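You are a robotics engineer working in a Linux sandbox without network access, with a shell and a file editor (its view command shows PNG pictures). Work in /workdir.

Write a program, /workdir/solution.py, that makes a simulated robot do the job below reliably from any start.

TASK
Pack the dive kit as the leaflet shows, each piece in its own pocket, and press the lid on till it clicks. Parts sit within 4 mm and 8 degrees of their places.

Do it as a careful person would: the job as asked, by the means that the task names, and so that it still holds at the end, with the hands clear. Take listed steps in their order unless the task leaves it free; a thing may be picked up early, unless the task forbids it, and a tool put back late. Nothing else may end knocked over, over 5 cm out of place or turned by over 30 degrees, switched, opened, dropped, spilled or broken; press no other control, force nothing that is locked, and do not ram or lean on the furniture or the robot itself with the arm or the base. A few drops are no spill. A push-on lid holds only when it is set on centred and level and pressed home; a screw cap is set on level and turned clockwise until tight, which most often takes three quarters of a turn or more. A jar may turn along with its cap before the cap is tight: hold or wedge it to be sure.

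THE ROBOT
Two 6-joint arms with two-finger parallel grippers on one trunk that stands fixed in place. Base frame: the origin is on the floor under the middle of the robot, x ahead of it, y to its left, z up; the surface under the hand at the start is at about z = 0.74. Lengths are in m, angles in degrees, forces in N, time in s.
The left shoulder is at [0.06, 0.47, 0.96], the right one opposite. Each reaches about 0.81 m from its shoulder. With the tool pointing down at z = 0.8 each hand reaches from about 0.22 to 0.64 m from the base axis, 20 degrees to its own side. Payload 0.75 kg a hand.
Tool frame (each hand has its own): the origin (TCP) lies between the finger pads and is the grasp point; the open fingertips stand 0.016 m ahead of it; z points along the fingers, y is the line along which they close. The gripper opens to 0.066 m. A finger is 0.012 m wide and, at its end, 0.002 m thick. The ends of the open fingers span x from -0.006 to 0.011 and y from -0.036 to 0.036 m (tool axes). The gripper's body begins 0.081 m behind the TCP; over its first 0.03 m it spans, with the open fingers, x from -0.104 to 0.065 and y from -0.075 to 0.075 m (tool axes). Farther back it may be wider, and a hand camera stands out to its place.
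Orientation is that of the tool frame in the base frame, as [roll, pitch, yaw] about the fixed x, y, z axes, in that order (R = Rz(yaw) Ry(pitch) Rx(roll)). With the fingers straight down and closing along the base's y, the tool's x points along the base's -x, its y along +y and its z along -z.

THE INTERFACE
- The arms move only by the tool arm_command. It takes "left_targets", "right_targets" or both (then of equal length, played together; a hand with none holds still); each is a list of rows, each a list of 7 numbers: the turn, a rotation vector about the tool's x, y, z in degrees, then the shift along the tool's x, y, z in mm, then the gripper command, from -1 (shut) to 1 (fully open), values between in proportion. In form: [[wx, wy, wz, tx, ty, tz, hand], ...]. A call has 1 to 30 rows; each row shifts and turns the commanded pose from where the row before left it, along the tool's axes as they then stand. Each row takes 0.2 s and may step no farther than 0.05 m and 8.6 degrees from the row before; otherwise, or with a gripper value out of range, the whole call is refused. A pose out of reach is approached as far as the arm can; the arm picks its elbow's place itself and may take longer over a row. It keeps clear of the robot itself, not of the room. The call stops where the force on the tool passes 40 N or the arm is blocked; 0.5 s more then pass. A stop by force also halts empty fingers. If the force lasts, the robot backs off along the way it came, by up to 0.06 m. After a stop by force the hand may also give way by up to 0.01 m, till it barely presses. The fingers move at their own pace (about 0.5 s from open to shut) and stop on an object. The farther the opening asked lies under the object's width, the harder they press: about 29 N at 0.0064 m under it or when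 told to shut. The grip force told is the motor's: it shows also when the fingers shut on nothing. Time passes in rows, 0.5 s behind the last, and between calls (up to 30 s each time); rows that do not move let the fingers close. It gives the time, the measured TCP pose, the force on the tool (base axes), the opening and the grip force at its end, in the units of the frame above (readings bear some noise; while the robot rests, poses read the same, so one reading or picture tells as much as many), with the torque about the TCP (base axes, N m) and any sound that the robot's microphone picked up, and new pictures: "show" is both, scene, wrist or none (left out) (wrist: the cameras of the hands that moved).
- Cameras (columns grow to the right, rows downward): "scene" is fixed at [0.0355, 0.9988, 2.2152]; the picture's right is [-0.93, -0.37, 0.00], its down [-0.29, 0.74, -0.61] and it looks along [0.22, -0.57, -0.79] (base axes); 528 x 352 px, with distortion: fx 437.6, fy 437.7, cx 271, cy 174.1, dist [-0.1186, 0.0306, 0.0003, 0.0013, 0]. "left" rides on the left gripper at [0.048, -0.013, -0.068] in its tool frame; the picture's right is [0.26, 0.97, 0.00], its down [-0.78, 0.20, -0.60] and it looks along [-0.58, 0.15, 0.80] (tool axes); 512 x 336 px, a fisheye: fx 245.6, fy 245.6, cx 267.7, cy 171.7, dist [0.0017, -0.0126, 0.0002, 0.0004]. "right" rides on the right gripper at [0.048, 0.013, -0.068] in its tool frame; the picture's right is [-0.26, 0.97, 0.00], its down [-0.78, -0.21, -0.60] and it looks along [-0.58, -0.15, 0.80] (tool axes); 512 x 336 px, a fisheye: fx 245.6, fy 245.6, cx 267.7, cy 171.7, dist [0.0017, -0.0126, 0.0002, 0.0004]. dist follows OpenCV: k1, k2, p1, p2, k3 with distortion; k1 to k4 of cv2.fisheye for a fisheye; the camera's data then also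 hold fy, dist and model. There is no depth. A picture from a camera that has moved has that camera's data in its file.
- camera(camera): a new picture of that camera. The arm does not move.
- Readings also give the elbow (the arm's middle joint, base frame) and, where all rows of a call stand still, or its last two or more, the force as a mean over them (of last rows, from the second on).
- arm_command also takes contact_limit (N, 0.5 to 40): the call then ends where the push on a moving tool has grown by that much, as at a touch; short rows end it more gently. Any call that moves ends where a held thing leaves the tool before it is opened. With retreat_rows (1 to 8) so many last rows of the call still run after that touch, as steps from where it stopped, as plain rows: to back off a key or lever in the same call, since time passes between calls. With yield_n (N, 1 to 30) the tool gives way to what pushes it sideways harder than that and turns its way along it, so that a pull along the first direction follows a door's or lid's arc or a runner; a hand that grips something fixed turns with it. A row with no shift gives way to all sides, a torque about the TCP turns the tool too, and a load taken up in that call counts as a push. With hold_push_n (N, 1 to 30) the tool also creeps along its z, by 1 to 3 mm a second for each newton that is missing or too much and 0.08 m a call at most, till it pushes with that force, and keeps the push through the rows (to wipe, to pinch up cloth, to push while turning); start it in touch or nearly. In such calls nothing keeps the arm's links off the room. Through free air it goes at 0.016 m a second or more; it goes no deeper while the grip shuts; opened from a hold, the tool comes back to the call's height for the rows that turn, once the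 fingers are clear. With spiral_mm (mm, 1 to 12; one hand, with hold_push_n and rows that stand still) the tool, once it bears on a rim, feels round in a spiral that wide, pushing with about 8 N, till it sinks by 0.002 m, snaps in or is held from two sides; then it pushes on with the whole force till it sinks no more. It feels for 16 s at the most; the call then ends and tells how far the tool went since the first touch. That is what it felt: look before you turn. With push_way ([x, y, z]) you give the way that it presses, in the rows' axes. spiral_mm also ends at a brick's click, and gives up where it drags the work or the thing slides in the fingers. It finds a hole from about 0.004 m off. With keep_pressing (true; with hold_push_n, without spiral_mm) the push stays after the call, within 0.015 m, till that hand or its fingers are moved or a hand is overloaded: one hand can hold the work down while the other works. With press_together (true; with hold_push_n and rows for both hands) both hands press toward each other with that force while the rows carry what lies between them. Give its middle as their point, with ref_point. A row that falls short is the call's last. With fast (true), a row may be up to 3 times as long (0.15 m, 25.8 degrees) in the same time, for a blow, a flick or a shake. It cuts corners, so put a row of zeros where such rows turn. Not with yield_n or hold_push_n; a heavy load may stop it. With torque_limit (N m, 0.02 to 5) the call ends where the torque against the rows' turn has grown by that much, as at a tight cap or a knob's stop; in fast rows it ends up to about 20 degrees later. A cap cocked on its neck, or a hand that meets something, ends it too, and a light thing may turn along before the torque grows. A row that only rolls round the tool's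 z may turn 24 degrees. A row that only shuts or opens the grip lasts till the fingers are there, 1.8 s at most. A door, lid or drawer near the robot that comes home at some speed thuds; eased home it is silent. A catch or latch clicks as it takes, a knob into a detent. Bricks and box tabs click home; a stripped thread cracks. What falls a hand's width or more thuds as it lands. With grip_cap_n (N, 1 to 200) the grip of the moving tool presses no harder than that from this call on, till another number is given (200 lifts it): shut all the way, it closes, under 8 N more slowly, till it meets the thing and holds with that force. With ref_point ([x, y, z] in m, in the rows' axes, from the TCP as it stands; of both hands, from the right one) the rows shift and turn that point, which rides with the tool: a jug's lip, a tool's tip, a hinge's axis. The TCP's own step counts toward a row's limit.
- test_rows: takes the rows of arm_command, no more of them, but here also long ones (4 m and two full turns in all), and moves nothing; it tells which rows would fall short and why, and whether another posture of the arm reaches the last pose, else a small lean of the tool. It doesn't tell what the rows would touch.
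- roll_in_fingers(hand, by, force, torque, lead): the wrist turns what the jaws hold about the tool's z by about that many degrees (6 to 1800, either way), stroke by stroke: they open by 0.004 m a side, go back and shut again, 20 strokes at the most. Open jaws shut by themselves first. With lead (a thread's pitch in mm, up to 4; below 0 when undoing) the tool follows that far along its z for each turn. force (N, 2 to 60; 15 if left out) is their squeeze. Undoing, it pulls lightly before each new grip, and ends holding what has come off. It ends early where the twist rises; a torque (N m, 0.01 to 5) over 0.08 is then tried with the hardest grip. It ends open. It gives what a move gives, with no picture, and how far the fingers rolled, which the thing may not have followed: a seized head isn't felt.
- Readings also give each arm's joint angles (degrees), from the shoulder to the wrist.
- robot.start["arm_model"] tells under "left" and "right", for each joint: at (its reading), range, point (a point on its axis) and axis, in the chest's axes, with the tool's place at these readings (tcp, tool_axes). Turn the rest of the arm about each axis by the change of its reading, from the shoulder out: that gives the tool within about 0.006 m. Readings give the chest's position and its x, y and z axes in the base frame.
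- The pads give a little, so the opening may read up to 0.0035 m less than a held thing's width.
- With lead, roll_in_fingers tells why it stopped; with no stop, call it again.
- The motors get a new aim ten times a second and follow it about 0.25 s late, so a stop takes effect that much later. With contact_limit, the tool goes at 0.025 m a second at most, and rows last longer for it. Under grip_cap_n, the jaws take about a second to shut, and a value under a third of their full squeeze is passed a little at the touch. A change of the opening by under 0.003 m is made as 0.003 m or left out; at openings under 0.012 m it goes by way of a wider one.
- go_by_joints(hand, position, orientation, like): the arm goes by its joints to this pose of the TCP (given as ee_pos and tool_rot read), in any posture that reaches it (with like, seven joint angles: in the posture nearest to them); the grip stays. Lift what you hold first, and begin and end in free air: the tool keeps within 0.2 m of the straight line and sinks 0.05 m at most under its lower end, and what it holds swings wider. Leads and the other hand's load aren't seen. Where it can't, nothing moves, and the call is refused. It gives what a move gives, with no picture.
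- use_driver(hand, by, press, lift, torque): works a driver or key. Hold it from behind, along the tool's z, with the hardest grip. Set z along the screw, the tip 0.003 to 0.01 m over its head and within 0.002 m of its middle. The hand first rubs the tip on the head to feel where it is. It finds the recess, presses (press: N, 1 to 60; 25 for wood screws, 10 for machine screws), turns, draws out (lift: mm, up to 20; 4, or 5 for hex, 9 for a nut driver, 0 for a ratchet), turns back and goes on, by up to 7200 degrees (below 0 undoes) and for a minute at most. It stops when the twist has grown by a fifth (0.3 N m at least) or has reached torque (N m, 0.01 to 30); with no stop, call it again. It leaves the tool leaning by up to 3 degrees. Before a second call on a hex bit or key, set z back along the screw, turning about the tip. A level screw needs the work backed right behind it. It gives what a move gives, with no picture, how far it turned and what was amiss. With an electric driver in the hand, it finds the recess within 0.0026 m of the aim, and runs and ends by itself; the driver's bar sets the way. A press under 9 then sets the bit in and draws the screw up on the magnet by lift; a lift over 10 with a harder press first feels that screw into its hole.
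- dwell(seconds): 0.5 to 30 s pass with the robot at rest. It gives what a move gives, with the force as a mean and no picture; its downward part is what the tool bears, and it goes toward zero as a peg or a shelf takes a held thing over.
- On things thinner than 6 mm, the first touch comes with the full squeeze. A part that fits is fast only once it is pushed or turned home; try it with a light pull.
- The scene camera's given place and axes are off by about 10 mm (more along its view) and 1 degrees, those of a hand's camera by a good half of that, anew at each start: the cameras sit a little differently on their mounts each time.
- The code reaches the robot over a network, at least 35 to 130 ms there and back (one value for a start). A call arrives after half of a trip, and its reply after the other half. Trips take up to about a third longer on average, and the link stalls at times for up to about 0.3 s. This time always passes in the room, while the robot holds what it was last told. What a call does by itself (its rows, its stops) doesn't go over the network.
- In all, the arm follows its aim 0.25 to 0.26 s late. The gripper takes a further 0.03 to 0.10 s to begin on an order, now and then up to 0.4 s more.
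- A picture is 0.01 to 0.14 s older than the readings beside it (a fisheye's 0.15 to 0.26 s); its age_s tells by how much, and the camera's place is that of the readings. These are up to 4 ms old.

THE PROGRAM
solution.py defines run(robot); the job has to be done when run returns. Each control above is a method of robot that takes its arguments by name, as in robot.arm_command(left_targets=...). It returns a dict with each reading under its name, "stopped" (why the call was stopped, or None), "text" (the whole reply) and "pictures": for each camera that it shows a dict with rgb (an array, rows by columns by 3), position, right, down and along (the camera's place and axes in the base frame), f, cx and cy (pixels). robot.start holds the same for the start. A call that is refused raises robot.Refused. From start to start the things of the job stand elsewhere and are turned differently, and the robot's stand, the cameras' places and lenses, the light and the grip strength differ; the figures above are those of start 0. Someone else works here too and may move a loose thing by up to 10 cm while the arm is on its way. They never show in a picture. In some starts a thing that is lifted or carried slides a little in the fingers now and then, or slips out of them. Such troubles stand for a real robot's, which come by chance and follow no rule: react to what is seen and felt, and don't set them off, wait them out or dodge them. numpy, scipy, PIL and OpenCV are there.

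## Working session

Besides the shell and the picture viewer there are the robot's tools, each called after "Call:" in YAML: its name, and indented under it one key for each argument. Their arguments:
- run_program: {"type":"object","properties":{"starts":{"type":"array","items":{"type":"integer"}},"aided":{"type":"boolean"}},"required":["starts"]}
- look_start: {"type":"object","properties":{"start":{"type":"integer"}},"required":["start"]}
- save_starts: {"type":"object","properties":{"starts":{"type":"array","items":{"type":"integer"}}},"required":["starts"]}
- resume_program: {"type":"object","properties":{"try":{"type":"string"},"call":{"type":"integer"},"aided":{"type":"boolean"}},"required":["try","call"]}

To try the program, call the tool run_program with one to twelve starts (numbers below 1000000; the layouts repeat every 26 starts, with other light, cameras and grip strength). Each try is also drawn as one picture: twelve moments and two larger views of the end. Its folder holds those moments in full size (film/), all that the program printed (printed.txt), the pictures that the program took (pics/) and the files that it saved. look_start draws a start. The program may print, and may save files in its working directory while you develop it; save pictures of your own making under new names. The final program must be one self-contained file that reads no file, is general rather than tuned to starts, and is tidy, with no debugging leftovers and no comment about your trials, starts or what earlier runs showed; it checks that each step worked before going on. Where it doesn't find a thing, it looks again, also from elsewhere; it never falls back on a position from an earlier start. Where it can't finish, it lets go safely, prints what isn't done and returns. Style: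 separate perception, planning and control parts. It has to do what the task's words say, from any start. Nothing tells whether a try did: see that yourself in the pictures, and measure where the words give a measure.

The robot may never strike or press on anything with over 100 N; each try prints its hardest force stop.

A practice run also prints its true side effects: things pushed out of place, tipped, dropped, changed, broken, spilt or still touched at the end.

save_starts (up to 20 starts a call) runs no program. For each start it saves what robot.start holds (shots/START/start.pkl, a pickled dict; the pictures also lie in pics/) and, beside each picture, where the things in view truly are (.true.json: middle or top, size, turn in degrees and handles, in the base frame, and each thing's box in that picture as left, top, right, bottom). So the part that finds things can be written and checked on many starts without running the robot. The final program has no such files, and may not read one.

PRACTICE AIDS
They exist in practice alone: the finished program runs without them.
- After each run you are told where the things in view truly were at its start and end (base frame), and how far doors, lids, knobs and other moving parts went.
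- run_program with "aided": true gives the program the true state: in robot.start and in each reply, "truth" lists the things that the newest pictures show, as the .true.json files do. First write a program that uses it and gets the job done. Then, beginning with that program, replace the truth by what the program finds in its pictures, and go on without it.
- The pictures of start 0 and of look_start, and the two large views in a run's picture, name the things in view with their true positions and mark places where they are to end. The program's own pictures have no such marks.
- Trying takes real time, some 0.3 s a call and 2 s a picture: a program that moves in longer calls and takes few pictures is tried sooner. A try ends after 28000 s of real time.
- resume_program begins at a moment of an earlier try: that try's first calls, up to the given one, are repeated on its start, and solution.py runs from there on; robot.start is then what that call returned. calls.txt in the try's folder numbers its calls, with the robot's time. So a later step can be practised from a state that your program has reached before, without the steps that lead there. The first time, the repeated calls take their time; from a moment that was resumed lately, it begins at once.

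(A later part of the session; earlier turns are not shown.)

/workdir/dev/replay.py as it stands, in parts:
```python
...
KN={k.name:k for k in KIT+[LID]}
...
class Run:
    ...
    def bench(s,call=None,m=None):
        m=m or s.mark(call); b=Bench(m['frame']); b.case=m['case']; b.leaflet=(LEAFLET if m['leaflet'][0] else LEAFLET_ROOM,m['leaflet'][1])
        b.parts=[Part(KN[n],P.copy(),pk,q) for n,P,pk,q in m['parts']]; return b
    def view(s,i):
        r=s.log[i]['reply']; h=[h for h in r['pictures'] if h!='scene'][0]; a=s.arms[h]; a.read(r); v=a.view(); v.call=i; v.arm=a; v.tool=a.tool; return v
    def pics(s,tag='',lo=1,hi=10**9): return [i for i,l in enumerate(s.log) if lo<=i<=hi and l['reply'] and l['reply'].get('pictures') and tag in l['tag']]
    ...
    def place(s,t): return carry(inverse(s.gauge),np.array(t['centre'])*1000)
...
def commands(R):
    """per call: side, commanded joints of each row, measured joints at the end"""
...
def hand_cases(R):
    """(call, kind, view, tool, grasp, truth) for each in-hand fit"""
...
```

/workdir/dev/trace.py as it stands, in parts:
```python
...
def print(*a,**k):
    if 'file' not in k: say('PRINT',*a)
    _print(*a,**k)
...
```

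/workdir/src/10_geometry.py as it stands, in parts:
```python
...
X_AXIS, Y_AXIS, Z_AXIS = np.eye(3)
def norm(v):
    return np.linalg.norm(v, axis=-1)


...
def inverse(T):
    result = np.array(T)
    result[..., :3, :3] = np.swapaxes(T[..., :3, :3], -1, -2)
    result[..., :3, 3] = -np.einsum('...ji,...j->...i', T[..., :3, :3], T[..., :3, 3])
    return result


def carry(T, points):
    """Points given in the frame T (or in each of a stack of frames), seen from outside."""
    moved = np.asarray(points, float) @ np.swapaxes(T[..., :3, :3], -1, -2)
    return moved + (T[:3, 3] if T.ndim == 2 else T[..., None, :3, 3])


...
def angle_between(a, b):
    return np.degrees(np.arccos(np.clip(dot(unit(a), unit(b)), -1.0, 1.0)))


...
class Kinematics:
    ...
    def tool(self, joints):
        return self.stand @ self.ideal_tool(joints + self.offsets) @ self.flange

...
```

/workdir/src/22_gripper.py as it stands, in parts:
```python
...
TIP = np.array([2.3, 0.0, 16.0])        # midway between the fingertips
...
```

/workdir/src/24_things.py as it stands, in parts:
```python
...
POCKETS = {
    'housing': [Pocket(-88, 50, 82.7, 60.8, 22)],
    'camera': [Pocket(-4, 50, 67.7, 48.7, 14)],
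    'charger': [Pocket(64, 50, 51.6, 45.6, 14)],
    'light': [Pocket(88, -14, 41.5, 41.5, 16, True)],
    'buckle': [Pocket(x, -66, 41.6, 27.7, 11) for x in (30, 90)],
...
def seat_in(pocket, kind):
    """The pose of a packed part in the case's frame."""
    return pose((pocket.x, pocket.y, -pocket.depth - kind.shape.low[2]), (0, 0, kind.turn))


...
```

```bash
cd /workdir/dev; cat ends.py; for s in 13 15; do sed -n '/== screw/,/== lid/p' ../runs/025_start$s/trace.txt | grep -v -E "seat (housing|camera|charger|light|buckle|float|red|purple|orange|battery)" | cut -c1-150; done
```

```text
from replay import *
for d in sorted(glob.glob('/workdir/runs/%s_*'%sys.argv[1])):
    R=Run(d.split('/')[-1]+'/'[:0]); T=R.things()
    last={}
    for l in R.log:
        for t in (l['reply'] or {}).get('truth',[]):
            if kind_of(t['name']) and norm((R.place(t)-R.frame[:3,3])[:2])<150 and t['centre'][2]<0.815: last[(t['name'],tuple(np.round(np.array(t['centre'][:2])/0.013)))]=t['tilt']
    fin=[l for l in R.log if l['reply'] and l['reply'].get('truth')][-1]['reply']['truth']
    F=[max(norm(np.array(l['reply'][h+'_contact_force'])) for h in('left','right')) for l in R.log if l['reply']]
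    print(d.split('/')[-1],'tilts',[(t['name'].split()[-1],t['tilt']) for t in fin if kind_of(t['name']) and t['tilt']>1],'n',len(fin),'maxF %.0f'%max(F))
 474 == screw
 476   seen True 0.95 0s [ 248 -144  -27] err[-0.1 -0.3  0.1] yaw0.0 tilt90/90
 476   pick right w25 tilt38 margin17 tip [ 0.  0. 18.] 
 480   confirm True err[ 0.5 -0.4 -0.2] yaw0.0 tilt89/90
 491   to [118  68  -5] tilt0/65
 494     hand q0.73 shown0.87  w-1.1 [-0.2 -0.5  0.1  0.2 -0.1 -0.4] err[0.2 1.1 1.7] yaw0.0 tilt1/1
 508     lower left 0.7 [-1.  -1.9 -0.7 -0.1  0.1  0.2]
 512     insert True (0, 0, 0)
 515   seat screw 1 q0.53 shown0.42 off [ 0.5  0.2 -0. ] err[-0.5 -0.9 -0. ] yaw0.0 tilt1/8 <<<
 518   seat screw 3 q0.65 shown0.58 off [0.5 1.7 0.5] err[-0.5  0.7  0.5] yaw0.0 tilt3/8 <<<
 518   doubt -> True 0s err[-0.5  0.7  0.5] yaw0.0 tilt3/8 <<<
 518   done cpu 10s clock 1057 real 1201
 518 == screw
 520   seen True 0.95 0s [ 421 -120  -27] err[ 1.2 -1.8  0.2] yaw0.0 tilt90/90
 520   pick right w25 tilt42 margin29 tip [-0.   0.  16.1] 
 522   confirm True err[ 0.9 -2.5  0.2] yaw0.0 tilt90/90
 529   to [118  30  -5] tilt0/50
 532     hand q0.74 shown0.84  w-1.1 [-0.  -0.2  0.   0.2 -0.1 -0.3] err[-0.2  0.4  0.6] yaw0.0 tilt0/0
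 544     lower left 11.2 [ -1.7  -0.1 -11.2  -0.4   0.4   0.3]
 558     lower left 0.9 [ 0.1  0.2 -0.9 -0.3 -0.   0.1]
 559     insert True (0, 0, 0)
 562   seat screw 1 q0.68 shown0.47 off [-1.1  0.1  1. ] err[-1.1  0.1 -0. ] yaw0.0 tilt2/3
 565   seat screw 3 q0.53 shown0.63 off [-0.8 -0.6  1.5] err[-0.9 -0.6  0.5] yaw0.0 tilt1/3
 565   doubt -> True 0s err[-0.9 -0.6  0.5] yaw0.0 tilt1/3
 565   done cpu 6s clock 1134 real 1279
 565 == check
 569   seat screw 3 q0.70 shown0.56 off [0.5 1.8 0.8] err[0.1 1.4 0.7] yaw0.0 tilt2/8 <<<
 573   seat screw 3 q0.75 shown0.56 off [0.5 1.7 0.8] err[0.1 1.2 0.7] yaw0.0 tilt3/8 <<<
 573   doubt -> True 0s err[0.1 1.2 0.7] yaw0.0 tilt3/8 <<<
 573   lean [0.7 2.4 0. ] err[0.1 1.2 0.7] yaw0.0 tilt3/8 <<<
 573   STEADY right tilt15
 587   seat screw 3 q0.70 shown0.57 off [-1.2  1.   0.8] err[-0.6  0.6  0.7] yaw0.0 tilt2/7 <<<
 587   doubt -> True 0s err[-0.6  0.6  0.7] yaw0.0 tilt2/7 <<<
 587   lean [-1.7  1.2  0. ] err[-0.6  0.6  0.7] yaw0.0 tilt2/7 <<<
 587   STEADY right tilt15
 602   seat screw 3 q0.62 shown0.58 off [-1.3  1.5  0.8] err[-0.6  1.   0.7] yaw0.0 tilt3/11 <<<
 602   doubt -> True 0s err[-0.6  1.   0.7] yaw0.0 tilt3/11 <<<
 602   seat screw 3 q0.79 shown0.62 off [-1.2 -0.3  0.6] err[-0.6  0.3 -0.6] yaw0.0 tilt1/3
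 602   lean [-1.6 -0.3  0. ] err[-0.6  0.3 -0.6] yaw0.0 tilt1/3
 602   STEADY right tilt25
 616   seat screw 3 q0.63 shown0.66 off [-0.1 -1.3  1. ] err[ 0.5 -0.7 -0.2] yaw0.0 tilt2/2
 616   doubt -> True 0s err[ 0.5 -0.7 -0.2] yaw0.0 tilt2/2
 616   lean [-0.3 -1.7  0. ] err[ 0.5 -0.7 -0.2] yaw0.0 tilt2/2
 616   STEADY right tilt30
 629   seat screw 3 q0.62 shown0.71 off [0.1 0.3 1.2] err[-0.3 -0.1  0. ] yaw0.0 tilt1/1
 629   doubt -> True 0s err[-0.3 -0.1  0. ] yaw0.0 tilt1/1
 629 == lid
 711 == screw
 713   seen True 0.94 0s [ 163 -163  -27] err[-0.7  0.6  0.3] yaw0.0 tilt90/90
 713   pick right w25 tilt42 margin24 tip [ 0.  0. 18.] 
 715   confirm True err[-0.7  0.   0.6] yaw0.0 tilt90/90
 722   to [118  68  -5] tilt0/51
 725     hand q0.57 shown0.62  w-1.1 [ 0.1 -0.2  0.1 -0.2 -0.  -0.2] err[-1.   0.2  1.3] yaw0.0 tilt0/1
 735     lower left 1.5 [-1.3 -1.8 -1.5 -0.3  0.7 -0. ]
 737     insert True (0, 0, 0)
 740   seat screw 1 q0.36 shown1.00 off [0.7 1.7 1. ] err[-0.2  1.7  1. ] yaw0.0 tilt2/11 <<<
 743   seat screw 3 q0.59 shown0.54 off [0.6 1.9 0.3] err[-0.3  1.9  0.3] yaw0.0 tilt3/11 <<<
 743   doubt -> True 0s err[-0.3  1.9  0.3] yaw0.0 tilt3/11 <<<
 743   done cpu 3s clock 1521 real 1524
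 743 == screw
 745   seen True 0.87 0s [346 144 -27] err[-0.3 -1.8  0.1] yaw0.0 tilt90/90
 745   pick right w25 tilt45 margin11 tip [-0.  -0.  16.1] 
 747   confirm True err[-0.9 -1.8  0.2] yaw0.0 tilt90/90
 754   to [118  30  -5] tilt0/45
 757     hand q0.49 shown0.65  w-1.2 [-0.8  0.2 -0.1  0.1  0.4  0.1] err[ 0.1 -0.6  0.1] yaw0.0 tilt1/0
 775     lower left 1.3 [-0.8 -1.9 -1.3 -0.6  0.2 -0.1]
 779     insert True (0, 0, 0)
 782   seat screw 1 q0.34 shown0.81 off [1.1 1.9 1.3] err[0.1 1.9 1.3] yaw0.0 tilt3/11 <<<
 785   seat screw 3 q0.46 shown0.58 off [0.2 0.8 1.2] err[-0.7  0.8  1.2] yaw0.0 tilt1/11 <<<
 785   doubt -> True 0s err[-0.7  0.8  1.2] yaw0.0 tilt1/11 <<<
 785   done cpu 3s clock 1590 real 1590
 785 == check
 793   doubt -> True 1s err[ 0.7 -0.3  0.7] yaw-0.2 tilt0/0
 797   doubt -> True 1s err[0.2 0.5 0.3] yaw-0.0 tilt0/0
 800   doubt -> True 0s err[-0.5  0.8  0.3] yaw-0.1 tilt0/0
 800   seat screw 3 q0.78 shown0.49 off [0.9 2.1 0.2] err[0.5 1.9 0.2] yaw0.0 tilt4/11 <<<
 800   lean [1.1 3.1 0. ] err[0.5 1.9 0.2] yaw0.0 tilt4/11 <<<
 800   STEADY right tilt50
 815   seat screw 3 q0.73 shown0.55 off [1.  1.1 0.6] err[0.5 0.9 0.5] yaw0.0 tilt3/7
 815   doubt -> True 0s err[0.5 0.9 0.5] yaw0.0 tilt3/7
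 815   lean [1.4 1.7 0. ] err[0.5 0.9 0.5] yaw0.0 tilt3/7
 818   seat screw 3 q0.70 shown0.55 off [0.9 1.1 0.7] err[0.5 0.9 0.7] yaw0.0 tilt2/7
 818   doubt -> True 0s err[0.5 0.9 0.7] yaw0.0 tilt2/7
 818   seat screw 3 q0.72 shown0.43 off [0.7 2.1 0.2] err[0.3 2.  0.2] yaw0.0 tilt4/11 <<<
 821   seat screw 3 q0.55 shown0.58 off [0.6 1.9 0.2] err[0.2 1.8 0.2] yaw0.0 tilt2/11 <<<
 821   doubt -> True 0s err[0.2 1.8 0.2] yaw0.0 tilt2/11 <<<
 821   lean [0.6 2.5 0. ] err[0.2 1.8 0.2] yaw0.0 tilt2/11 <<<
 821   STEADY right tilt40
 836   seat screw 3 q0.64 shown0.57 off [0.9 1.1 0.9] err[0.5 1.  0.9] yaw0.0 tilt3/7
 836   doubt -> True 0s err[0.5 1.  0.9] yaw0.0 tilt3/7
 836   lean [1.5 1.6 0. ] err[0.5 1.  0.9] yaw0.0 tilt3/7
 839   seat screw 3 q0.64 shown0.57 off [1.  1.2 0.8] err[0.5 1.  0.7] yaw0.0 tilt3/7
 839   doubt -> True 0s err[0.5 1.  0.7] yaw0.0 tilt3/7
 839 == lid
```

```bash
cd /workdir/dev; cat > x3.py <<'EOF'
from replay import *
run,lo,hi=sys.argv[1],int(sys.argv[2]),int(sys.argv[3])
R=Run(run); k=KN['screw']; ims=[]
for i in R.pics(lo=lo,hi=hi):
    b=R.bench(i); v=R.view(i); out=[]
    for t in R.log[i]['reply'].get('truth',[]):
        if 'screw' in t['name']:
            p=carry(inverse(R.frame),R.place(t))
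            if abs(p[0]-118)<15 and 10<p[1]<90: out.append('%s tilt %d yaw %d'%(p-(118,68 if p[1]>49 else 30,-5),t['tilt'],t['yaw'])+(' A' if p[1]>49 else ' B'))
    print(i,R.log[i]['tag'][-28:],'open %.1f'%v.arm.opening,sorted(out,key=lambda s:s[-1]))
print(t)
EOF
python x3.py 025_start13 495 635; python x3.py 025_start15 720 840
```

```text
515 fit/let_go open 33.0 ['[-1.  1.  0.] tilt 8 yaw -149 A']
516 fit/inspect open 65.8 ['[-1.  1.  0.] tilt 8 yaw -149 A']
517 fit/inspect open 65.8 ['[-1.  1.  0.] tilt 8 yaw -149 A']
518 fit/inspect open 65.8 ['[-1.  1.  0.] tilt 8 yaw -149 A']
519 fit/inspect open 65.8 ['[-1.  1.  0.] tilt 8 yaw -149 A']
520 fit/inspect open 65.8 ['[-1.  1.  0.] tilt 8 yaw -149 A']
521 fit/pick open 33.0 ['[-1.  1.  0.] tilt 8 yaw -149 A']
528 fit/pick open 23.9 ['[-1.  1.  0.] tilt 8 yaw -149 A']
531 fit/bring_over open 23.9 ['[-1.  1.  0.] tilt 8 yaw -149 A', '[ 2. -1. 35.] tilt 0 yaw 165 B']
562 fit/let_go open 33.0 ['[-1.  1.  0.] tilt 8 yaw -149 A', '[-0. -0.  1.] tilt 3 yaw 165 B']
563 fit/inspect open 65.8 ['[-1.  1.  0.] tilt 8 yaw -149 A', '[-0. -0.  1.] tilt 3 yaw 165 B']
564 fit/inspect open 65.8 ['[-1.  1.  0.] tilt 8 yaw -149 A', '[-0. -0.  1.] tilt 3 yaw 165 B']
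565 fit/inspect open 65.8 ['[-1.  1.  0.] tilt 8 yaw -149 A', '[-0. -0.  1.] tilt 3 yaw 165 B']
566 check_kit/inspect open 65.8 ['[-1.  1.  0.] tilt 8 yaw -149 A', '[-0. -0.  1.] tilt 3 yaw 165 B']
567 check_kit/inspect open 65.8 ['[-1.  1.  0.] tilt 8 yaw -149 A', '[-0. -0.  1.] tilt 3 yaw 165 B']
568 check_kit/inspect open 65.8 ['[-1.  1.  0.] tilt 8 yaw -149 A', '[-0. -0.  1.] tilt 3 yaw 165 B']
569 check_kit/inspect open 65.8 ['[-1.  1.  0.] tilt 8 yaw -149 A', '[-0. -0.  1.] tilt 3 yaw 165 B']
570 check_kit/inspect open 65.8 ['[-1.  1.  0.] tilt 8 yaw -149 A', '[-0. -0.  1.] tilt 3 yaw 165 B']
571 check_kit/inspect open 65.8 ['[-1.  1.  0.] tilt 8 yaw -149 A', '[-0. -0.  1.] tilt 3 yaw 165 B']
573 check_kit/inspect open 65.8 ['[-1.  1.  0.] tilt 8 yaw -149 A', '[-0. -0.  1.] tilt 3 yaw 165 B']
574 check_kit/steady open 33.0 ['[-1.  1.  0.] tilt 8 yaw -149 A', '[-0. -0.  1.] tilt 3 yaw 165 B']
581 check_kit/steady open 24.2 ['[-0. -0.  1.] tilt 4 yaw -148 A', '[-0. -0.  1.] tilt 3 yaw 165 B']
584 check_kit/inspect open 66.0 ['[-1. -0.  0.] tilt 7 yaw -148 A', '[-0. -0.  1.] tilt 3 yaw 165 B']
585 check_kit/inspect open 66.0 ['[-1. -0.  0.] tilt 7 yaw -148 A', '[-0. -0.  1.] tilt 3 yaw 165 B']
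587 check_kit/inspect open 66.0 ['[-1. -0.  0.] tilt 7 yaw -148 A', '[-0. -0.  1.] tilt 3 yaw 165 B']
589 check_kit/steady open 33.0 ['[-1. -0.  0.] tilt 7 yaw -148 A', '[-0. -0.  1.] tilt 3 yaw 165 B']
596 check_kit/steady open 24.2 ['[-0.  1.  1.] tilt 3 yaw -149 A', '[-0. -0.  1.] tilt 3 yaw 165 B']
599 check_kit/inspect open 66.0 ['[-1. -0.  0.] tilt 11 yaw -148 A', '[-0. -0.  1.] tilt 3 yaw 165 B']
600 check_kit/inspect open 66.0 ['[-1. -0.  0.] tilt 11 yaw -148 A', '[-0. -0.  1.] tilt 3 yaw 165 B']
602 check_kit/inspect open 66.0 ['[-1. -0.  0.] tilt 11 yaw -148 A', '[-0. -0.  1.] tilt 3 yaw 165 B']
604 check_kit/steady open 33.0 ['[-1. -0.  0.] tilt 11 yaw -148 A', '[-0. -0.  1.] tilt 3 yaw 165 B']
611 check_kit/steady open 23.9 ['[-1. -0.  0.] tilt 11 yaw -148 A', '[-1. -0.  0.] tilt 1 yaw 165 B']
614 check_kit/inspect open 65.8 ['[-1.  1.  0.] tilt 11 yaw -146 A', '[-0. -0.  1.] tilt 2 yaw 165 B']
615 check_kit/inspect open 65.8 ['[-1.  1.  0.] tilt 11 yaw -146 A', '[-0. -0.  1.] tilt 2 yaw 165 B']
616 check_kit/inspect open 65.8 ['[-1.  1.  0.] tilt 11 yaw -146 A', '[-0. -0.  1.] tilt 2 yaw 165 B']
617 check_kit/steady open 33.0 ['[-1.  1.  0.] tilt 11 yaw -146 A', '[-0. -0.  1.] tilt 2 yaw 165 B']
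624 check_kit/steady open 23.9 ['[-1.  1.  0.] tilt 11 yaw -146 A', '[-0.  1.  1.] tilt 0 yaw 164 B']
627 check_kit/inspect open 66.0 ['[-1.  1.  0.] tilt 11 yaw -146 A', '[-1.  1.  1.] tilt 1 yaw 164 B']
628 check_kit/inspect open 66.0 ['[-1.  1.  0.] tilt 11 yaw -146 A', '[-1.  1.  1.] tilt 1 yaw 164 B']
629 check_kit/inspect open 66.0 ['[-1.  1.  0.] tilt 11 yaw -146 A', '[-1.  1.  1.] tilt 1 yaw 164 B']
631 fit/inspect open 66.0 ['[-1.  1.  0.] tilt 11 yaw -146 A', '[-1.  1.  1.] tilt 1 yaw 164 B']
632 fit/inspect open 66.0 ['[-1.  1.  0.] tilt 11 yaw -146 A', '[-1.  1.  1.] tilt 1 yaw 164 B']
633 fit/pick open 23.4 ['[-1.  1.  0.] tilt 11 yaw -146 A', '[-1.  1.  1.] tilt 1 yaw 164 B']
{'name': 'clear case lid', 'centre': [0.45, 0.258, 0.779], 'size': [0.286, 0.196, 0.062], 'yaw': 0.0, 'tilt': 0, 'foot_top_z': [0.748, 0.81]}
721 fit/pick open 23.9 []
724 fit/bring_over open 23.9 ['[ 1. -1. 33.] tilt 1 yaw 164 A']
740 fit/let_go open 32.9 ['[ 0.  1. -0.] tilt 11 yaw 165 A']
741 fit/inspect open 65.9 ['[ 0.  1. -0.] tilt 11 yaw 165 A']
742 fit/inspect open 65.9 ['[ 0.  1. -0.] tilt 11 yaw 165 A']
743 fit/inspect open 65.9 ['[ 0.  1. -0.] tilt 11 yaw 165 A']
744 fit/inspect open 65.9 ['[ 0.  1. -0.] tilt 11 yaw 165 A']
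745 fit/inspect open 65.9 ['[ 0.  1. -0.] tilt 11 yaw 165 A']
746 fit/pick open 32.9 ['[ 0.  1. -0.] tilt 11 yaw 165 A']
753 fit/pick open 23.9 ['[ 0.  1. -0.] tilt 11 yaw 165 A']
756 fit/bring_over open 23.8 ['[ 0.  1. -0.] tilt 11 yaw 165 A', '[-1. -1. 36.] tilt 0 yaw 170 B']
782 fit/let_go open 32.9 ['[ 0.  1. -0.] tilt 11 yaw 165 A', '[ 0.  1. -0.] tilt 11 yaw 169 B']
783 fit/inspect open 65.7 ['[ 0.  1. -0.] tilt 11 yaw 165 A', '[ 0.  1. -0.] tilt 11 yaw 169 B']
784 fit/inspect open 65.7 ['[ 0.  1. -0.] tilt 11 yaw 165 A', '[ 0.  1. -0.] tilt 11 yaw 169 B']
785 fit/inspect open 65.7 ['[ 0.  1. -0.] tilt 11 yaw 165 A', '[ 0.  1. -0.] tilt 11 yaw 169 B']
786 check_kit/inspect open 65.7 ['[ 0.  1. -0.] tilt 11 yaw 165 A', '[ 0.  1. -0.] tilt 11 yaw 169 B']
787 check_kit/inspect open 65.7 ['[ 0.  1. -0.] tilt 11 yaw 165 A', '[ 0.  1. -0.] tilt 11 yaw 169 B']
788 check_kit/inspect open 65.7 ['[ 0.  1. -0.] tilt 11 yaw 165 A', '[ 0.  1. -0.] tilt 11 yaw 169 B']
789 check_kit/inspect open 65.7 ['[ 0.  1. -0.] tilt 11 yaw 165 A', '[ 0.  1. -0.] tilt 11 yaw 169 B']
791 check_kit/inspect open 65.9 ['[ 0.  1. -0.] tilt 11 yaw 165 A', '[ 0.  1. -0.] tilt 11 yaw 169 B']
792 check_kit/inspect open 65.9 ['[ 0.  1. -0.] tilt 11 yaw 165 A', '[ 0.  1. -0.] tilt 11 yaw 169 B']
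793 check_kit/inspect open 65.9 ['[ 0.  1. -0.] tilt 11 yaw 165 A', '[ 0.  1. -0.] tilt 11 yaw 169 B']
794 check_kit/inspect open 65.9 ['[ 0.  1. -0.] tilt 11 yaw 165 A', '[ 0.  1. -0.] tilt 11 yaw 169 B']
795 check_kit/inspect open 65.9 ['[ 0.  1. -0.] tilt 11 yaw 165 A', '[ 0.  1. -0.] tilt 11 yaw 169 B']
797 check_kit/inspect open 65.9 ['[ 0.  1. -0.] tilt 11 yaw 165 A', '[ 0.  1. -0.] tilt 11 yaw 169 B']
798 check_kit/inspect open 65.9 ['[ 0.  1. -0.] tilt 11 yaw 165 A', '[ 0.  1. -0.] tilt 11 yaw 169 B']
799 check_kit/inspect open 65.9 ['[ 0.  1. -0.] tilt 11 yaw 165 A', '[ 0.  1. -0.] tilt 11 yaw 169 B']
800 check_kit/inspect open 65.9 ['[ 0.  1. -0.] tilt 11 yaw 165 A', '[ 0.  1. -0.] tilt 11 yaw 169 B']
802 check_kit/steady open 32.9 ['[ 0.  1. -0.] tilt 11 yaw 165 A', '[ 0.  1. -0.] tilt 11 yaw 169 B']
810 check_kit/steady open 24.3 ['[1. 1. 1.] tilt 5 yaw 165 A', '[ 0.  1. -0.] tilt 11 yaw 169 B']
813 check_kit/inspect open 65.9 ['[ 0.  1. -0.] tilt 7 yaw 165 A', '[ 0.  1. -0.] tilt 11 yaw 169 B']
814 check_kit/inspect open 65.9 ['[ 0.  1. -0.] tilt 7 yaw 165 A', '[ 0.  1. -0.] tilt 11 yaw 169 B']
815 check_kit/inspect open 65.9 ['[ 0.  1. -0.] tilt 7 yaw 165 A', '[ 0.  1. -0.] tilt 11 yaw 169 B']
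816 check_kit/inspect open 65.9 ['[ 0.  1. -0.] tilt 7 yaw 165 A', '[ 0.  1. -0.] tilt 11 yaw 169 B']
817 check_kit/inspect open 65.9 ['[ 0.  1. -0.] tilt 7 yaw 165 A', '[ 0.  1. -0.] tilt 11 yaw 169 B']
818 check_kit/inspect open 65.9 ['[ 0.  1. -0.] tilt 7 yaw 165 A', '[ 0.  1. -0.] tilt 11 yaw 169 B']
819 check_kit/inspect open 65.9 ['[ 0.  1. -0.] tilt 7 yaw 165 A', '[ 0.  1. -0.] tilt 11 yaw 169 B']
820 check_kit/inspect open 65.9 ['[ 0.  1. -0.] tilt 7 yaw 165 A', '[ 0.  1. -0.] tilt 11 yaw 169 B']
821 check_kit/inspect open 65.9 ['[ 0.  1. -0.] tilt 7 yaw 165 A', '[ 0.  1. -0.] tilt 11 yaw 169 B']
822 check_kit/steady open 33.1 ['[ 0.  1. -0.] tilt 7 yaw 165 A', '[ 0.  1. -0.] tilt 11 yaw 169 B']
831 check_kit/steady open 24.1 ['[ 0.  1. -0.] tilt 11 yaw 165 A', '[0. 1. 1.] tilt 7 yaw 169 B']
834 check_kit/inspect open 65.9 ['[ 0.  1. -0.] tilt 11 yaw 165 A', '[ 0.  1. -0.] tilt 7 yaw 169 B']
835 check_kit/inspect open 65.9 ['[ 0.  1. -0.] tilt 11 yaw 165 A', '[ 0.  1. -0.] tilt 7 yaw 169 B']
836 check_kit/inspect open 65.9 ['[ 0.  1. -0.] tilt 11 yaw 165 A', '[ 0.  1. -0.] tilt 7 yaw 169 B']
837 check_kit/inspect open 65.9 ['[ 0.  1. -0.] tilt 11 yaw 165 A', '[ 0.  1. -0.] tilt 7 yaw 169 B']
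838 check_kit/inspect open 65.9 ['[ 0.  1. -0.] tilt 11 yaw 165 A', '[ 0.  1. -0.] tilt 7 yaw 169 B']
839 check_kit/inspect open 65.9 ['[ 0.  1. -0.] tilt 11 yaw 165 A', '[ 0.  1. -0.] tilt 7 yaw 169 B']
{'name': 'clear case lid', 'centre': [0.526, 0.35, 0.779], 'size': [0.286, 0.196, 0.062], 'yaw': 89.0, 'tilt': 0, 'foot_top_z': [0.748, 0.81]}
```

```bash
cd /workdir/dev; cat build_exp.sh; grep -l RESUME *.py; cat > x4.py <<'EOF'
from replay import *
run,lo,hi=sys.argv[1],int(sys.argv[2]),int(sys.argv[3])
R=Run(run); k=KN['screw']; C=commands(R); b=R.bench(hi)
for i in range(lo,hi+1):
    if i not in C: continue
    h,cmd,j=C[i]; a=R.arms[h]; T=a.kinematics.tool(j); Tc=a.kinematics.tool(cmd[-1]); r=R.log[i]['reply']
    tip=carry(T,TIP); seats=[(b.case@seat_in(p,k))[:3,3] for p in POCKETS['screw']]; s=min(seats,key=lambda s:norm(s-tip))
    print(i,R.log[i]['tag'][-22:].ljust(22),len(cmd),'tip',tip-s,'cmd-meas',carry(Tc,TIP)-tip,'F',np.array(r[h+'_contact_force']),'w%.1f'%(1000*r[h+'_gripper_width']),'y',T[:3,1].round(2) if i in(lo,hi) else '')
EOF
python x4.py 025_start15 724 740; python x4.py 025_start15 803 812;  python x4.py 025_start13 494 515; python x4.py 025_start13 589 598
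```

```text
#!/bin/bash
cd /workdir
( cat dev/base.py; sed -e '/^from base/d' -e '/^if __name__/,$d' dev/kin.py; cat "$@" ) > solution.py
e11.py
e12.py
e13.py
trace.py
724 fit/bring_over         6 tip [-1.41 -0.31 52.99] cmd-meas [2.75 1.58 7.55] F [-4.6 -2.9  4.1] w23.9 y [ 0.88 -0.48  0.  ]
725 fit/bring_over         1 tip [-1.41 -0.31 52.88] cmd-meas [2.75 1.59 7.65] F [-4.  -1.7  3.2] w23.9 y 
726 fit/insert/lower       2 tip [ 0.09  0.37 48.22] cmd-meas [ 4.54  2.28 10.59] F [-11.4  -5.    4. ] w23.9 y 
727 fit/insert/lower       2 tip [ 0.54  1.1  43.18] cmd-meas [3.06 0.8  6.54] F [-0.1 -2.3  4. ] w23.9 y 
728 fit/insert/lower       2 tip [ 0.78  0.74 36.08] cmd-meas [3.13 1.   6.97] F [-2.4 -1.2  4.8] w23.9 y 
729 fit/insert/lower       2 tip [ 0.48  0.7  35.34] cmd-meas [3.44 1.09 6.09] F [-2.5 -0.3  3.7] w23.9 y 
730 fit/insert             2 tip [ 0.67  0.49 31.47] cmd-meas [4.54 2.03 9.98] F [-14.7  -8.6   4.3] w23.9 y 
731 fit/insert/lower       2 tip [ 1.21  0.23 27.14] cmd-meas [2.65 1.7  7.38] F [-3.6 -1.5  3.6] w23.9 y 
732 fit/insert/lower       2 tip [ 1.11  0.55 23.  ] cmd-meas [2.77 1.3  7.16] F [-1.5 -0.6  3.4] w23.9 y 
733 fit/insert/lower       2 tip [ 0.7   0.58 20.3 ] cmd-meas [3.69 2.5  8.  ] F [-11.9  -5.8   5.3] w23.9 y 
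734 fit/insert/lower       2 tip [ 1.5   1.68 20.04] cmd-meas [3.93 1.   4.44] F [-16.7  -7.6   7.5] w23.9 y 
735 fit/insert/lower       2 tip [ 1.82  2.22 20.1 ] cmd-meas [ 2.16 -0.27 -0.56] F [-10.7  -6.2   9.8] w23.9 y 
736 fit/insert             2 tip [ 1.71  1.68 20.17] cmd-meas [ 3.94  1.91 17.76] F [6.6 3.7 0.3] w23.9 y 
737 fit/insert             2 tip [ 0.62  0.63 19.97] cmd-meas [ 5.83  1.45 20.04] F [ 1.3  1.7 -2. ] w23.9 y 
738 fit/let_go             1 tip [ 0.52  0.52 19.96] cmd-meas [ 5.2   2.77 20.01] F [ 5.5  3.4 -1.5] w23.9 y 
739 fit/let_go             4 tip [ 0.42  0.5  19.85] cmd-meas [ 5.3   2.78 20.12] F [ 6.   2.4 -1.6] w32.9 y 
740 fit/let_go             7 tip [-0.42 -0.05 48.64] cmd-meas [ 7.24  4.19 41.38] F [ 6.3  3.6 -6.9] w32.9 y [ 0.88 -0.47 -0.  ]
803 check_kit/steady       1 tip [ 0.21  0.68 46.69] cmd-meas [ 1.87  4.6  13.88] F [-6.3 -7.9  1.5] w32.9 y [ 0.08  1.   -0.  ]
804 check_kit/steady       2 tip [ 0.28  0.72 38.04] cmd-meas [1.91 2.16 7.09] F [-2.2 -2.7  4.5] w32.9 y 
805 check_kit/steady       2 tip [-1.06  0.14 24.89] cmd-meas [ 3.53  3.01 11.5 ] F [-14.4 -14.5   5. ] w32.9 y 
806 check_kit/steady       2 tip [ 0.28  0.89 20.88] cmd-meas [ 2.94  3.03 10.47] F [-11.  -11.9   4.6] w32.9 y 
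807 check_kit/steady       2 tip [ 0.52  1.3  17.66] cmd-meas [2.98 2.34 9.92] F [-9.9 -8.4  4.6] w32.9 y 
808 check_kit/steady       2 tip [ 2.07  1.32 18.04] cmd-meas [1.67 2.17 7.91] F [-3.3 -3.6  4.2] w32.9 y 
809 check_kit/steady       2 tip [ 0.72  0.75 16.28] cmd-meas [ 4.03  3.51 22.1 ] F [ 2.2  1.9 -1.7] w32.9 y 
810 check_kit/steady       4 tip [ 0.63  0.53 16.47] cmd-meas [ 4.12  3.73 21.9 ] F [6.9 6.4 0.8] w24.3 y 
811 check_kit/steady       4 tip [ 0.31  0.54 16.07] cmd-meas [ 4.44  3.72 22.3 ] F [ 4.6  4.7 -1.3] w33.3 y 
812 check_kit/steady       7 tip [-0.63 -0.87 42.62] cmd-meas [ 6.19  6.34 45.69] F [-0.9 -0.7 -6.5] w33.3 y [ 0.09  1.   -0.01]
494 fit/bring_over         1 tip [-0.62  2.83 50.03] cmd-meas [-0.28  1.63  4.45] F [1.6 0.5 3.4] w23.9 y [-1.   -0.02 -0.01]
495 fit/insert/lower       2 tip [-2.49  1.78 41.9 ] cmd-meas [0.88 1.08 3.95] F [-1.7 -2.2  3.9] w23.9 y 
496 fit/insert/lower       2 tip [-3.22  0.77 33.61] cmd-meas [4.3  1.19 6.36] F [-10.   -2.5   4.7] w23.9 y 
497 fit/insert/lower       2 tip [-2.63  1.22 29.03] cmd-meas [ 5.6  -0.02  6.74] F [-7.3 -2.4  4.5] w23.9 y 
498 fit/insert             2 tip [-2.24  0.31 27.2 ] cmd-meas [ 5.99 -0.36  7.43] F [-10.1  -2.9   4. ] w23.9 y 
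499 fit/insert             2 tip [-0.01 -1.1  28.13] cmd-meas [ 6.78  1.1  18.13] F [-4.3 -0.6 -0.9] w23.9 y 
500 fit/insert             2 tip [ 0.97 -1.39 27.29] cmd-meas [ 4.5   2.06 15.82] F [ 5.2  0.7 -1.4] w23.9 y 
501 fit/insert             2 tip [ 0.87 -1.39 27.29] cmd-meas [ 3.44  2.38 16.3 ] F [ 3.5  1.5 -1.7] w23.9 y 
502 fit/insert             2 tip [-0.03 -1.01 28.03] cmd-meas [ 4.23  2.07 15.7 ] F [ 3.3  0.6 -0.4] w23.9 y 
503 fit/insert             2 tip [-0.01 -1.02 27.92] cmd-meas [ 5.35  1.65 14.8 ] F [ 2.8  0.1 -0.9] w23.9 y 
504 fit/insert             2 tip [ 0.87 -1.5  27.18] cmd-meas [ 4.72  2.09 15.36] F [ 4.8  1.  -1.2] w23.9 y 
505 fit/insert/lower       2 tip [ 1.21 -1.31 26.98] cmd-meas [1.76 1.07 1.07] F [-10.4  -3.4   8.3] w23.9 y 
506 fit/insert/lower       2 tip [ 0.47 -0.56 20.09] cmd-meas [4.05 0.93 5.79] F [-10.4  -4.    4.7] w23.9 y 
507 fit/insert/lower       2 tip [ 0.27 -0.5  17.62] cmd-meas [2.56 0.27 3.  ] F [-5.4 -1.1  4.9] w23.9 y 
508 fit/insert/lower       2 tip [ 1.57  0.29 16.86] cmd-meas [ 2.33 -1.78  0.2 ] F [-5.3 -0.8  7.3] w23.9 y 
509 fit/insert             2 tip [ 0.79 -0.36 16.87] cmd-meas [ 4.82 -0.33 15.59] F [ 1.7  1.5 -0.6] w23.9 y 
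510 fit/insert             2 tip [ 0.69 -0.47 16.75] cmd-meas [ 4.96  0.69 13.37] F [5.5 1.2 1.2] w23.9 y 
511 fit/insert             2 tip [ 0.69 -0.48 16.75] cmd-meas [ 4.88  0.4  12.88] F [ 3.6  0.4 -0.1] w23.9 y 
512 fit/insert             2 tip [ 0.79 -0.47 16.85] cmd-meas [ 4.75  0.09 12.14] F [5.3 0.8 0.5] w23.9 y 
513 fit/let_go             1 tip [ 0.7  -0.49 16.84] cmd-meas [ 4.65  0.79 13.69] F [ 5.8  0.8 -0.3] w23.9 y 
514 fit/let_go             4 tip [ 0.15 -1.08 15.89] cmd-meas [ 5.2   1.38 14.64] F [-2.4 -0.7 -0.6] w33.0 y 
515 fit/let_go             7 tip [-2.81 -2.73 43.69] cmd-meas [ 6.49  2.37 29.77] F [ 4.5  2.9 -6.1] w33.0 y [-1.   -0.02  0.01]
589 check_kit/steady       4 tip [ 1.04  0.48 48.15] cmd-meas [2.53 3.35 8.18] F [-12.2  -9.9  -0.3] w33.0 y [-0.62  0.79 -0.  ]
590 check_kit/steady       1 tip [ 1.14  0.68 48.15] cmd-meas [2.43 3.15 8.18] F [-12.   -8.8  -0.1] w33.0 y 
591 check_kit/steady       2 tip [ 0.12  0.12 35.53] cmd-meas [1.32 0.94 3.86] F [3.  1.2 5. ] w33.0 y 
592 check_kit/steady       2 tip [ 0.33 -0.   27.31] cmd-meas [1.12 1.5  3.34] F [1.1 0.3 4.4] w33.0 y 
593 check_kit/steady       2 tip [-0.36  1.63 20.26] cmd-meas [1.87 0.1  3.37] F [0.9 2.1 2.7] w33.0 y 
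594 check_kit/steady       2 tip [-0.14  0.91 15.58] cmd-meas [2.12 0.2  4.03] F [2.8 0.8 3. ] w33.0 y 
595 check_kit/steady       2 tip [ 0.39  1.32 14.4 ] cmd-meas [3.39 0.9  5.47] F [-1.6 -0.3  3.4] w33.0 y 
596 check_kit/steady       4 tip [ 1.07  1.73 14.44] cmd-meas [2.71 0.49 5.43] F [-0.1  0.6  5.8] w24.2 y 
597 check_kit/steady       4 tip [ 0.41  0.89 12.98] cmd-meas [3.37 1.32 6.88] F [-6.9 -4.7  2. ] w33.3 y 
598 check_kit/steady       7 tip [ 0.94  0.9  45.06] cmd-meas [ 6.95  4.04 33.17] F [ 5.1  3.6 -5. ] w33.3 y [-0.62  0.79  0.  ]
```

```bash
cd /workdir/dev; cat e13.py; cat > x5.py <<'EOF'
from replay import *
import os
k=KN['screw']
for d in sorted(glob.glob('/workdir/runs/0[12]*')):
    run=os.path.basename(d)
    if not os.path.exists(d+'/log.pkl') or not any(run.startswith(p) for p in sys.argv[1:]): continue
    R=Run(run); C=commands(R)
    for c,kk,v,tool,grasp,t in hand_cases(R):
        if kk is not k or 'bring_over' not in R.log[c]['tag'] or 'insert' not in R.log[c+1]['tag']: continue
        e=c+1
        while 'insert' in R.log[e]['tag']: e+=1
        if 'let_go' not in R.log[e]['tag']: print(run,c,'no'); continue
        a=v.arm; P=lambda i:carry(a.kinematics.tool(C[i][2]),TIP)
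        low=[i for i in range(c+1,e) if 'lower' in R.log[i]['tag']]; zs=np.array([P(i)[2] for i in low]); first=low[int(np.argmax(zs<zs[-1]+0.7))]
        end=R.pics('let_go',lo=e)[0]; T=[u for u in R.log[end]['reply']['truth'] if 'screw' in u['name']]; u=min(T,key=lambda u:norm(R.place(u)-P(e)))
        print(run,c,'in hand',t and t['tilt'],'tooltilt %.0f'%angle_between(tool[:3,2],-Z_AXIS),'steps on floor',low[-1]-first,'drift',(P(low[-1])-P(first-1))[:2],'back',(P(e)-P(low[-1])),'open',P(e+1)-P(e),'rise',(P(e+2)-P(e+1))[:2],'FINAL',u['tilt'],'<<<' if u['tilt']>4 else '')
EOF
python x5.py 023 024 025
```

```text
def RESUME(job):
    job.seats=job.seats[:2]; job.packed=[None]*2
    def run():
        views = job.worker.get_ready()
        job.bench.find_leaflet(views)
        job.survey(280.0, views)
        for index in job.undone(): job.packed[index] = job.fit(*job.seats[index])
    job.run=run
023_start0 617 in hand 1 tooltilt 49 steps on floor 0 drift [-0.37 -0.01] back [0.83 0.12 0.04] open [0.54 0.89 1.42] rise [-0.27 -0.36] FINAL 3 
023_start0 667 in hand 0 tooltilt 30 steps on floor 0 drift [-0.21 -0.11] back [0.94 0.12 0.05] open [-0.23  0.42  0.1 ] rise [-0.33 -1.61] FINAL 0 
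023_start2 606 in hand 0 tooltilt 30 steps on floor 2 drift [1.17 0.62] back [-1.34  0.05  1.45] open [ 1.39 -0.33  0.3 ] rise [ 0.04 -0.35] FINAL 0 
023_start2 664 in hand 1 tooltilt 30 steps on floor 2 drift [1.45 0.88] back [-0.53 -0.81  0.25] open [-0.44 -0.53 -0.3 ] rise [-1.97 -1.04] FINAL 1 
023_start4 642 in hand 1 tooltilt 54 steps on floor 2 drift [1.06 0.89] back [-0.72 -0.52  0.79] open [-0.09 -0.24 -0.21] rise [-0.62 -0.61] FINAL 0 
023_start4 694 in hand 0 tooltilt 30 steps on floor 1 drift [0.77 0.53] back [-0.17 -0.06  0.29] open [-0.24 -0.09  0.09] rise [-1.76 -2.04] FINAL 3 
023_start6 595 in hand 0 tooltilt 55 steps on floor 2 drift [0.86 0.43] back [-1.51 -0.72 -0.18] open [-0.09 -0.21 -0.11] rise [-0.6  -0.74] FINAL 1 
023_start6 632 in hand 1 tooltilt 30 steps on floor 1 drift [ 0.84 -0.92] back [-2.42 -0.99  0.14] open [ 0.28 -0.93 -0.04] rise [-1.97 -2.39] FINAL 8 <<<
023_start8 479 in hand 0 tooltilt 46 steps on floor 2 drift [1.06 1.1 ] back [-1.32 -0.87  0.06] open [-0.13 -0.31 -0.34] rise [-0.69  0.07] FINAL 0 
023_start8 523 in hand 0 tooltilt 65 steps on floor 2 drift [1.84 0.68] back [-0.19 -0.    0.17] open [-0.98 -0.28 -0.7 ] rise [-3.19 -1.21] FINAL 1 
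024_start10 588 in hand 1 tooltilt 30 steps on floor 0 drift [1.18 0.64] back [-0.04 -0.11  1.75] open [-0.32  0.63 -0.01] rise [-0.9  -0.84] FINAL 3 
024_start10 659 in hand 0 tooltilt 30 steps on floor 0 drift [-0.02  0.12] back [ 0.1  -0.12 -0.3 ] open [-0.1  0.   0.1] rise [-1.39 -1.08] FINAL 3 
024_start11 596 in hand 1 tooltilt 64 steps on floor 0 drift [0.37 0.05] back [0.18 0.02 0.12] open [0.32 0.2  0.43] rise [-0.    0.24] FINAL 3 
024_start11 623 in hand 1 tooltilt 65 steps on floor 1 drift [1.31 0.75] back [-0.11  0.2   0.2 ] open [ 0.03 -0.11 -0.  ] rise [ 1.27 -0.07] FINAL 6 <<<
024_start12 538 in hand 1 tooltilt 45 steps on floor 2 drift [1.06 0.54] back [-0.1  0.1 -0.2] open [-0.34 -0.41 -0.84] rise [1.13 0.24] FINAL 0 
024_start12 615 in hand 1 tooltilt 34 steps on floor 0 drift [ 0.9  -0.27] back [-0.42  0.15 -0.31] open [0.22 0.47 0.42] rise [1.17 0.05] FINAL 0 
024_start13 540 in hand 1 tooltilt 65 steps on floor 2 drift [0.81 1.05] back [-1.66 -0.23  0.08] open [-0.99 -0.49 -1.26] rise [-1.74 -0.89] FINAL 0 
024_start13 573 in hand 0 tooltilt 65 steps on floor 2 drift [1.37 0.46] back [-1.21 -0.   -0.2 ] open [0.46 0.07 0.51] rise [0.86 0.37] FINAL 5 <<<
024_start14 560 in hand 1 tooltilt 65 steps on floor 1 drift [-0.11 -0.2 ] back [ 0.09 -0.    0.1 ] open [-0.43  0.04 -0.35] rise [1.54 0.41] FINAL 0 
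024_start14 626 in hand 1 tooltilt 30 steps on floor 0 drift [0.27 0.32] back [0.9  0.41 0.34] open [-0.08  0.09  0.  ] rise [-1.18  0.71] FINAL 0 
024_start9 702 in hand 1 tooltilt 30 steps on floor 2 drift [1.35 1.05] back [-1.26 -0.39  0.25] open [ 0.01 -0.11 -0.09] rise [-1.97 -1.2 ] FINAL 0 
024_start9 760 in hand 0 tooltilt 55 steps on floor 1 drift [1.8  0.72] back [-1.17  0.38  0.14] open [0.07 0.12 0.41] rise [-0.47 -0.59] FINAL 0 
025_start13 494 in hand 1 tooltilt 65 steps on floor 0 drift [1.31 0.78] back [-0.87 -0.77 -0.02] open [-0.55 -0.59 -0.95] rise [-2.96 -1.66] FINAL 8 <<<
025_start13 532 in hand 0 tooltilt 50 steps on floor 0 drift [0.16 0.19] back [0.77 0.58 0.33] open [-0.24  0.05  0.21] rise [-0.29 -0.9 ] FINAL 3 
025_start15 725 in hand 1 tooltilt 50 steps on floor 2 drift [0.7  1.68] back [-1.3  -1.7  -0.14] open [-0.1  -0.01 -0.11] rise [-0.84 -0.55] FINAL 11 <<<
025_start15 757 in hand 0 tooltilt 45 steps on floor 2 drift [1.69 1.73] back [-0.64 -1.33 -0.12] open [-0.09 -0.12 -0.21] rise [-2.33 -0.85] FINAL 11 <<<
025_start16 615 in hand 1 tooltilt 49 steps on floor 0 drift [ 1.11 -0.01] back [-0.64  0.83  0.89] open [-0.21 -0.44 -0.42] rise [-1.19 -0.56] FINAL 0 
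025_start16 668 in hand 0 tooltilt 40 steps on floor 2 drift [0.3  1.16] back [-1.2  -1.22  0.46] open [-0.54  0.41  0.09] rise [-1.4  -1.38] FINAL 1 
025_start17 464 in hand 0 tooltilt 50 steps on floor 3 drift [1.36 0.82] back [-1.41 -0.54  0.68] open [0.3  0.11 0.8 ] rise [0.98 0.25] FINAL 0 
025_start17 496 in hand 0 tooltilt 65 steps on floor 0 drift [0.86 0.61] back [ 0.09 -0.   -0.  ] open [0.23 0.01 0.2 ] rise [ 1.15 -0.05] FINAL 4 
025_start18 679 in hand 0 tooltilt 60 steps on floor 0 drift [1.14 0.39] back [-0.46  0.11  0.22] open [0.03 0.21 0.4 ] rise [-2.6 -0.7] FINAL 0 
025_start18 730 in hand 1 tooltilt 30 steps on floor 2 drift [1.35 1.31] back [-0.57 -0.86  1.1 ] open [-0.55  0.04 -0.04] rise [-0.52 -0.69] FINAL 1 
025_start19 664 in hand 0 tooltilt 45 steps on floor 3 drift [1.82 0.67] back [-1.16 -0.18 -0.02] open [-0.45 -0.17 -0.04] rise [-0.91 -0.48] FINAL 0 
025_start19 732 in hand 1 tooltilt 40 steps on floor 1 drift [0.64 0.58] back [-0.27  0.08 -0.08] open [-0.11 -0.09 -0.  ] rise [-2.54 -1.2 ] FINAL 0 
025_start20 664 in hand 0 tooltilt 30 steps on floor 1 drift [1.07 0.89] back [-0.   0.  -0.2] open [-0.   0.2  0.1] rise [-0.21 -0.49] FINAL 0 
025_start20 711 in hand 1 tooltilt 50 steps on floor 0 drift [-0.51  0.29] back [-0.11  0.   -0.  ] open [-0.19 -0.44 -0.51] rise [ 0.3 -0.6] FINAL 2 
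025_start21 532 in hand 0 tooltilt 45 steps on floor 2 drift [1.27 0.97] back [-0.93 -1.17 -0.03] open [ 0.01 -0.2  -0.2 ] rise [1.32 0.26] FINAL 1 
025_start21 568 in hand 0 tooltilt 54 steps on floor 1 drift [0.18 0.57] back [ 0.16 -0.25  0.06] open [0.01 0.1  0.1 ] rise [-0.87 -0.28] FINAL 3 
025_start22 650 in hand 1 tooltilt 65 steps on floor 12 drift [1.   0.08] back [ -1.2    0.58 -10.2 ] open [ 0.24 -0.44 -0.1 ] rise [-2.6  -1.64] FINAL 0 
025_start22 719 in hand 1 tooltilt 30 steps on floor 1 drift [0.18 0.17] back [-0.65 -1.48  0.03] open [0.43 0.03 0.54] rise [-0.17 -1.82] FINAL 0 
025_start23 537 in hand 1 tooltilt 55 steps on floor 1 drift [1.54 0.56] back [-0.94 -0.21  0.31] open [-0.63 -0.07 -0.55] rise [-1.45 -1.38] FINAL 1 
025_start23 597 in hand 1 tooltilt 30 steps on floor 2 drift [0.82 0.81] back [-1.34  0.19  0.44] open [-0.08 -1.27 -0.63] rise [-1.5  -2.24] FINAL 4 
025_start24 593 in hand 1 tooltilt 49 steps on floor 0 drift [-0.23 -0.14] back [ 0.29  0.52 -0.09] open [ 0.36 -0.02  0.  ] rise [0.21 0.59] FINAL 0 
025_start24 623 in hand 1 tooltilt 64 steps on floor 3 drift [1.51 1.03] back [-0.27 -0.33 -0.04] open [-0.46 -0.65 -1.58] rise [-0.96 -1.47] FINAL 3 
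025_start25 546 in hand 1 tooltilt 40 steps on floor 2 drift [1.6  1.02] back [-0.29 -0.55  0.12] open [-0.02 -1.07 -0.8 ] rise [ 0.25 -1.19] FINAL 0 
025_start25 607 in hand 2 tooltilt 34 steps on floor 0 drift [-0.17  0.1 ] back [-0.01 -0.14  0.  ] open [ 0.03 -0.2   0.03] rise [-0.81 -0.05] FINAL 0 
```

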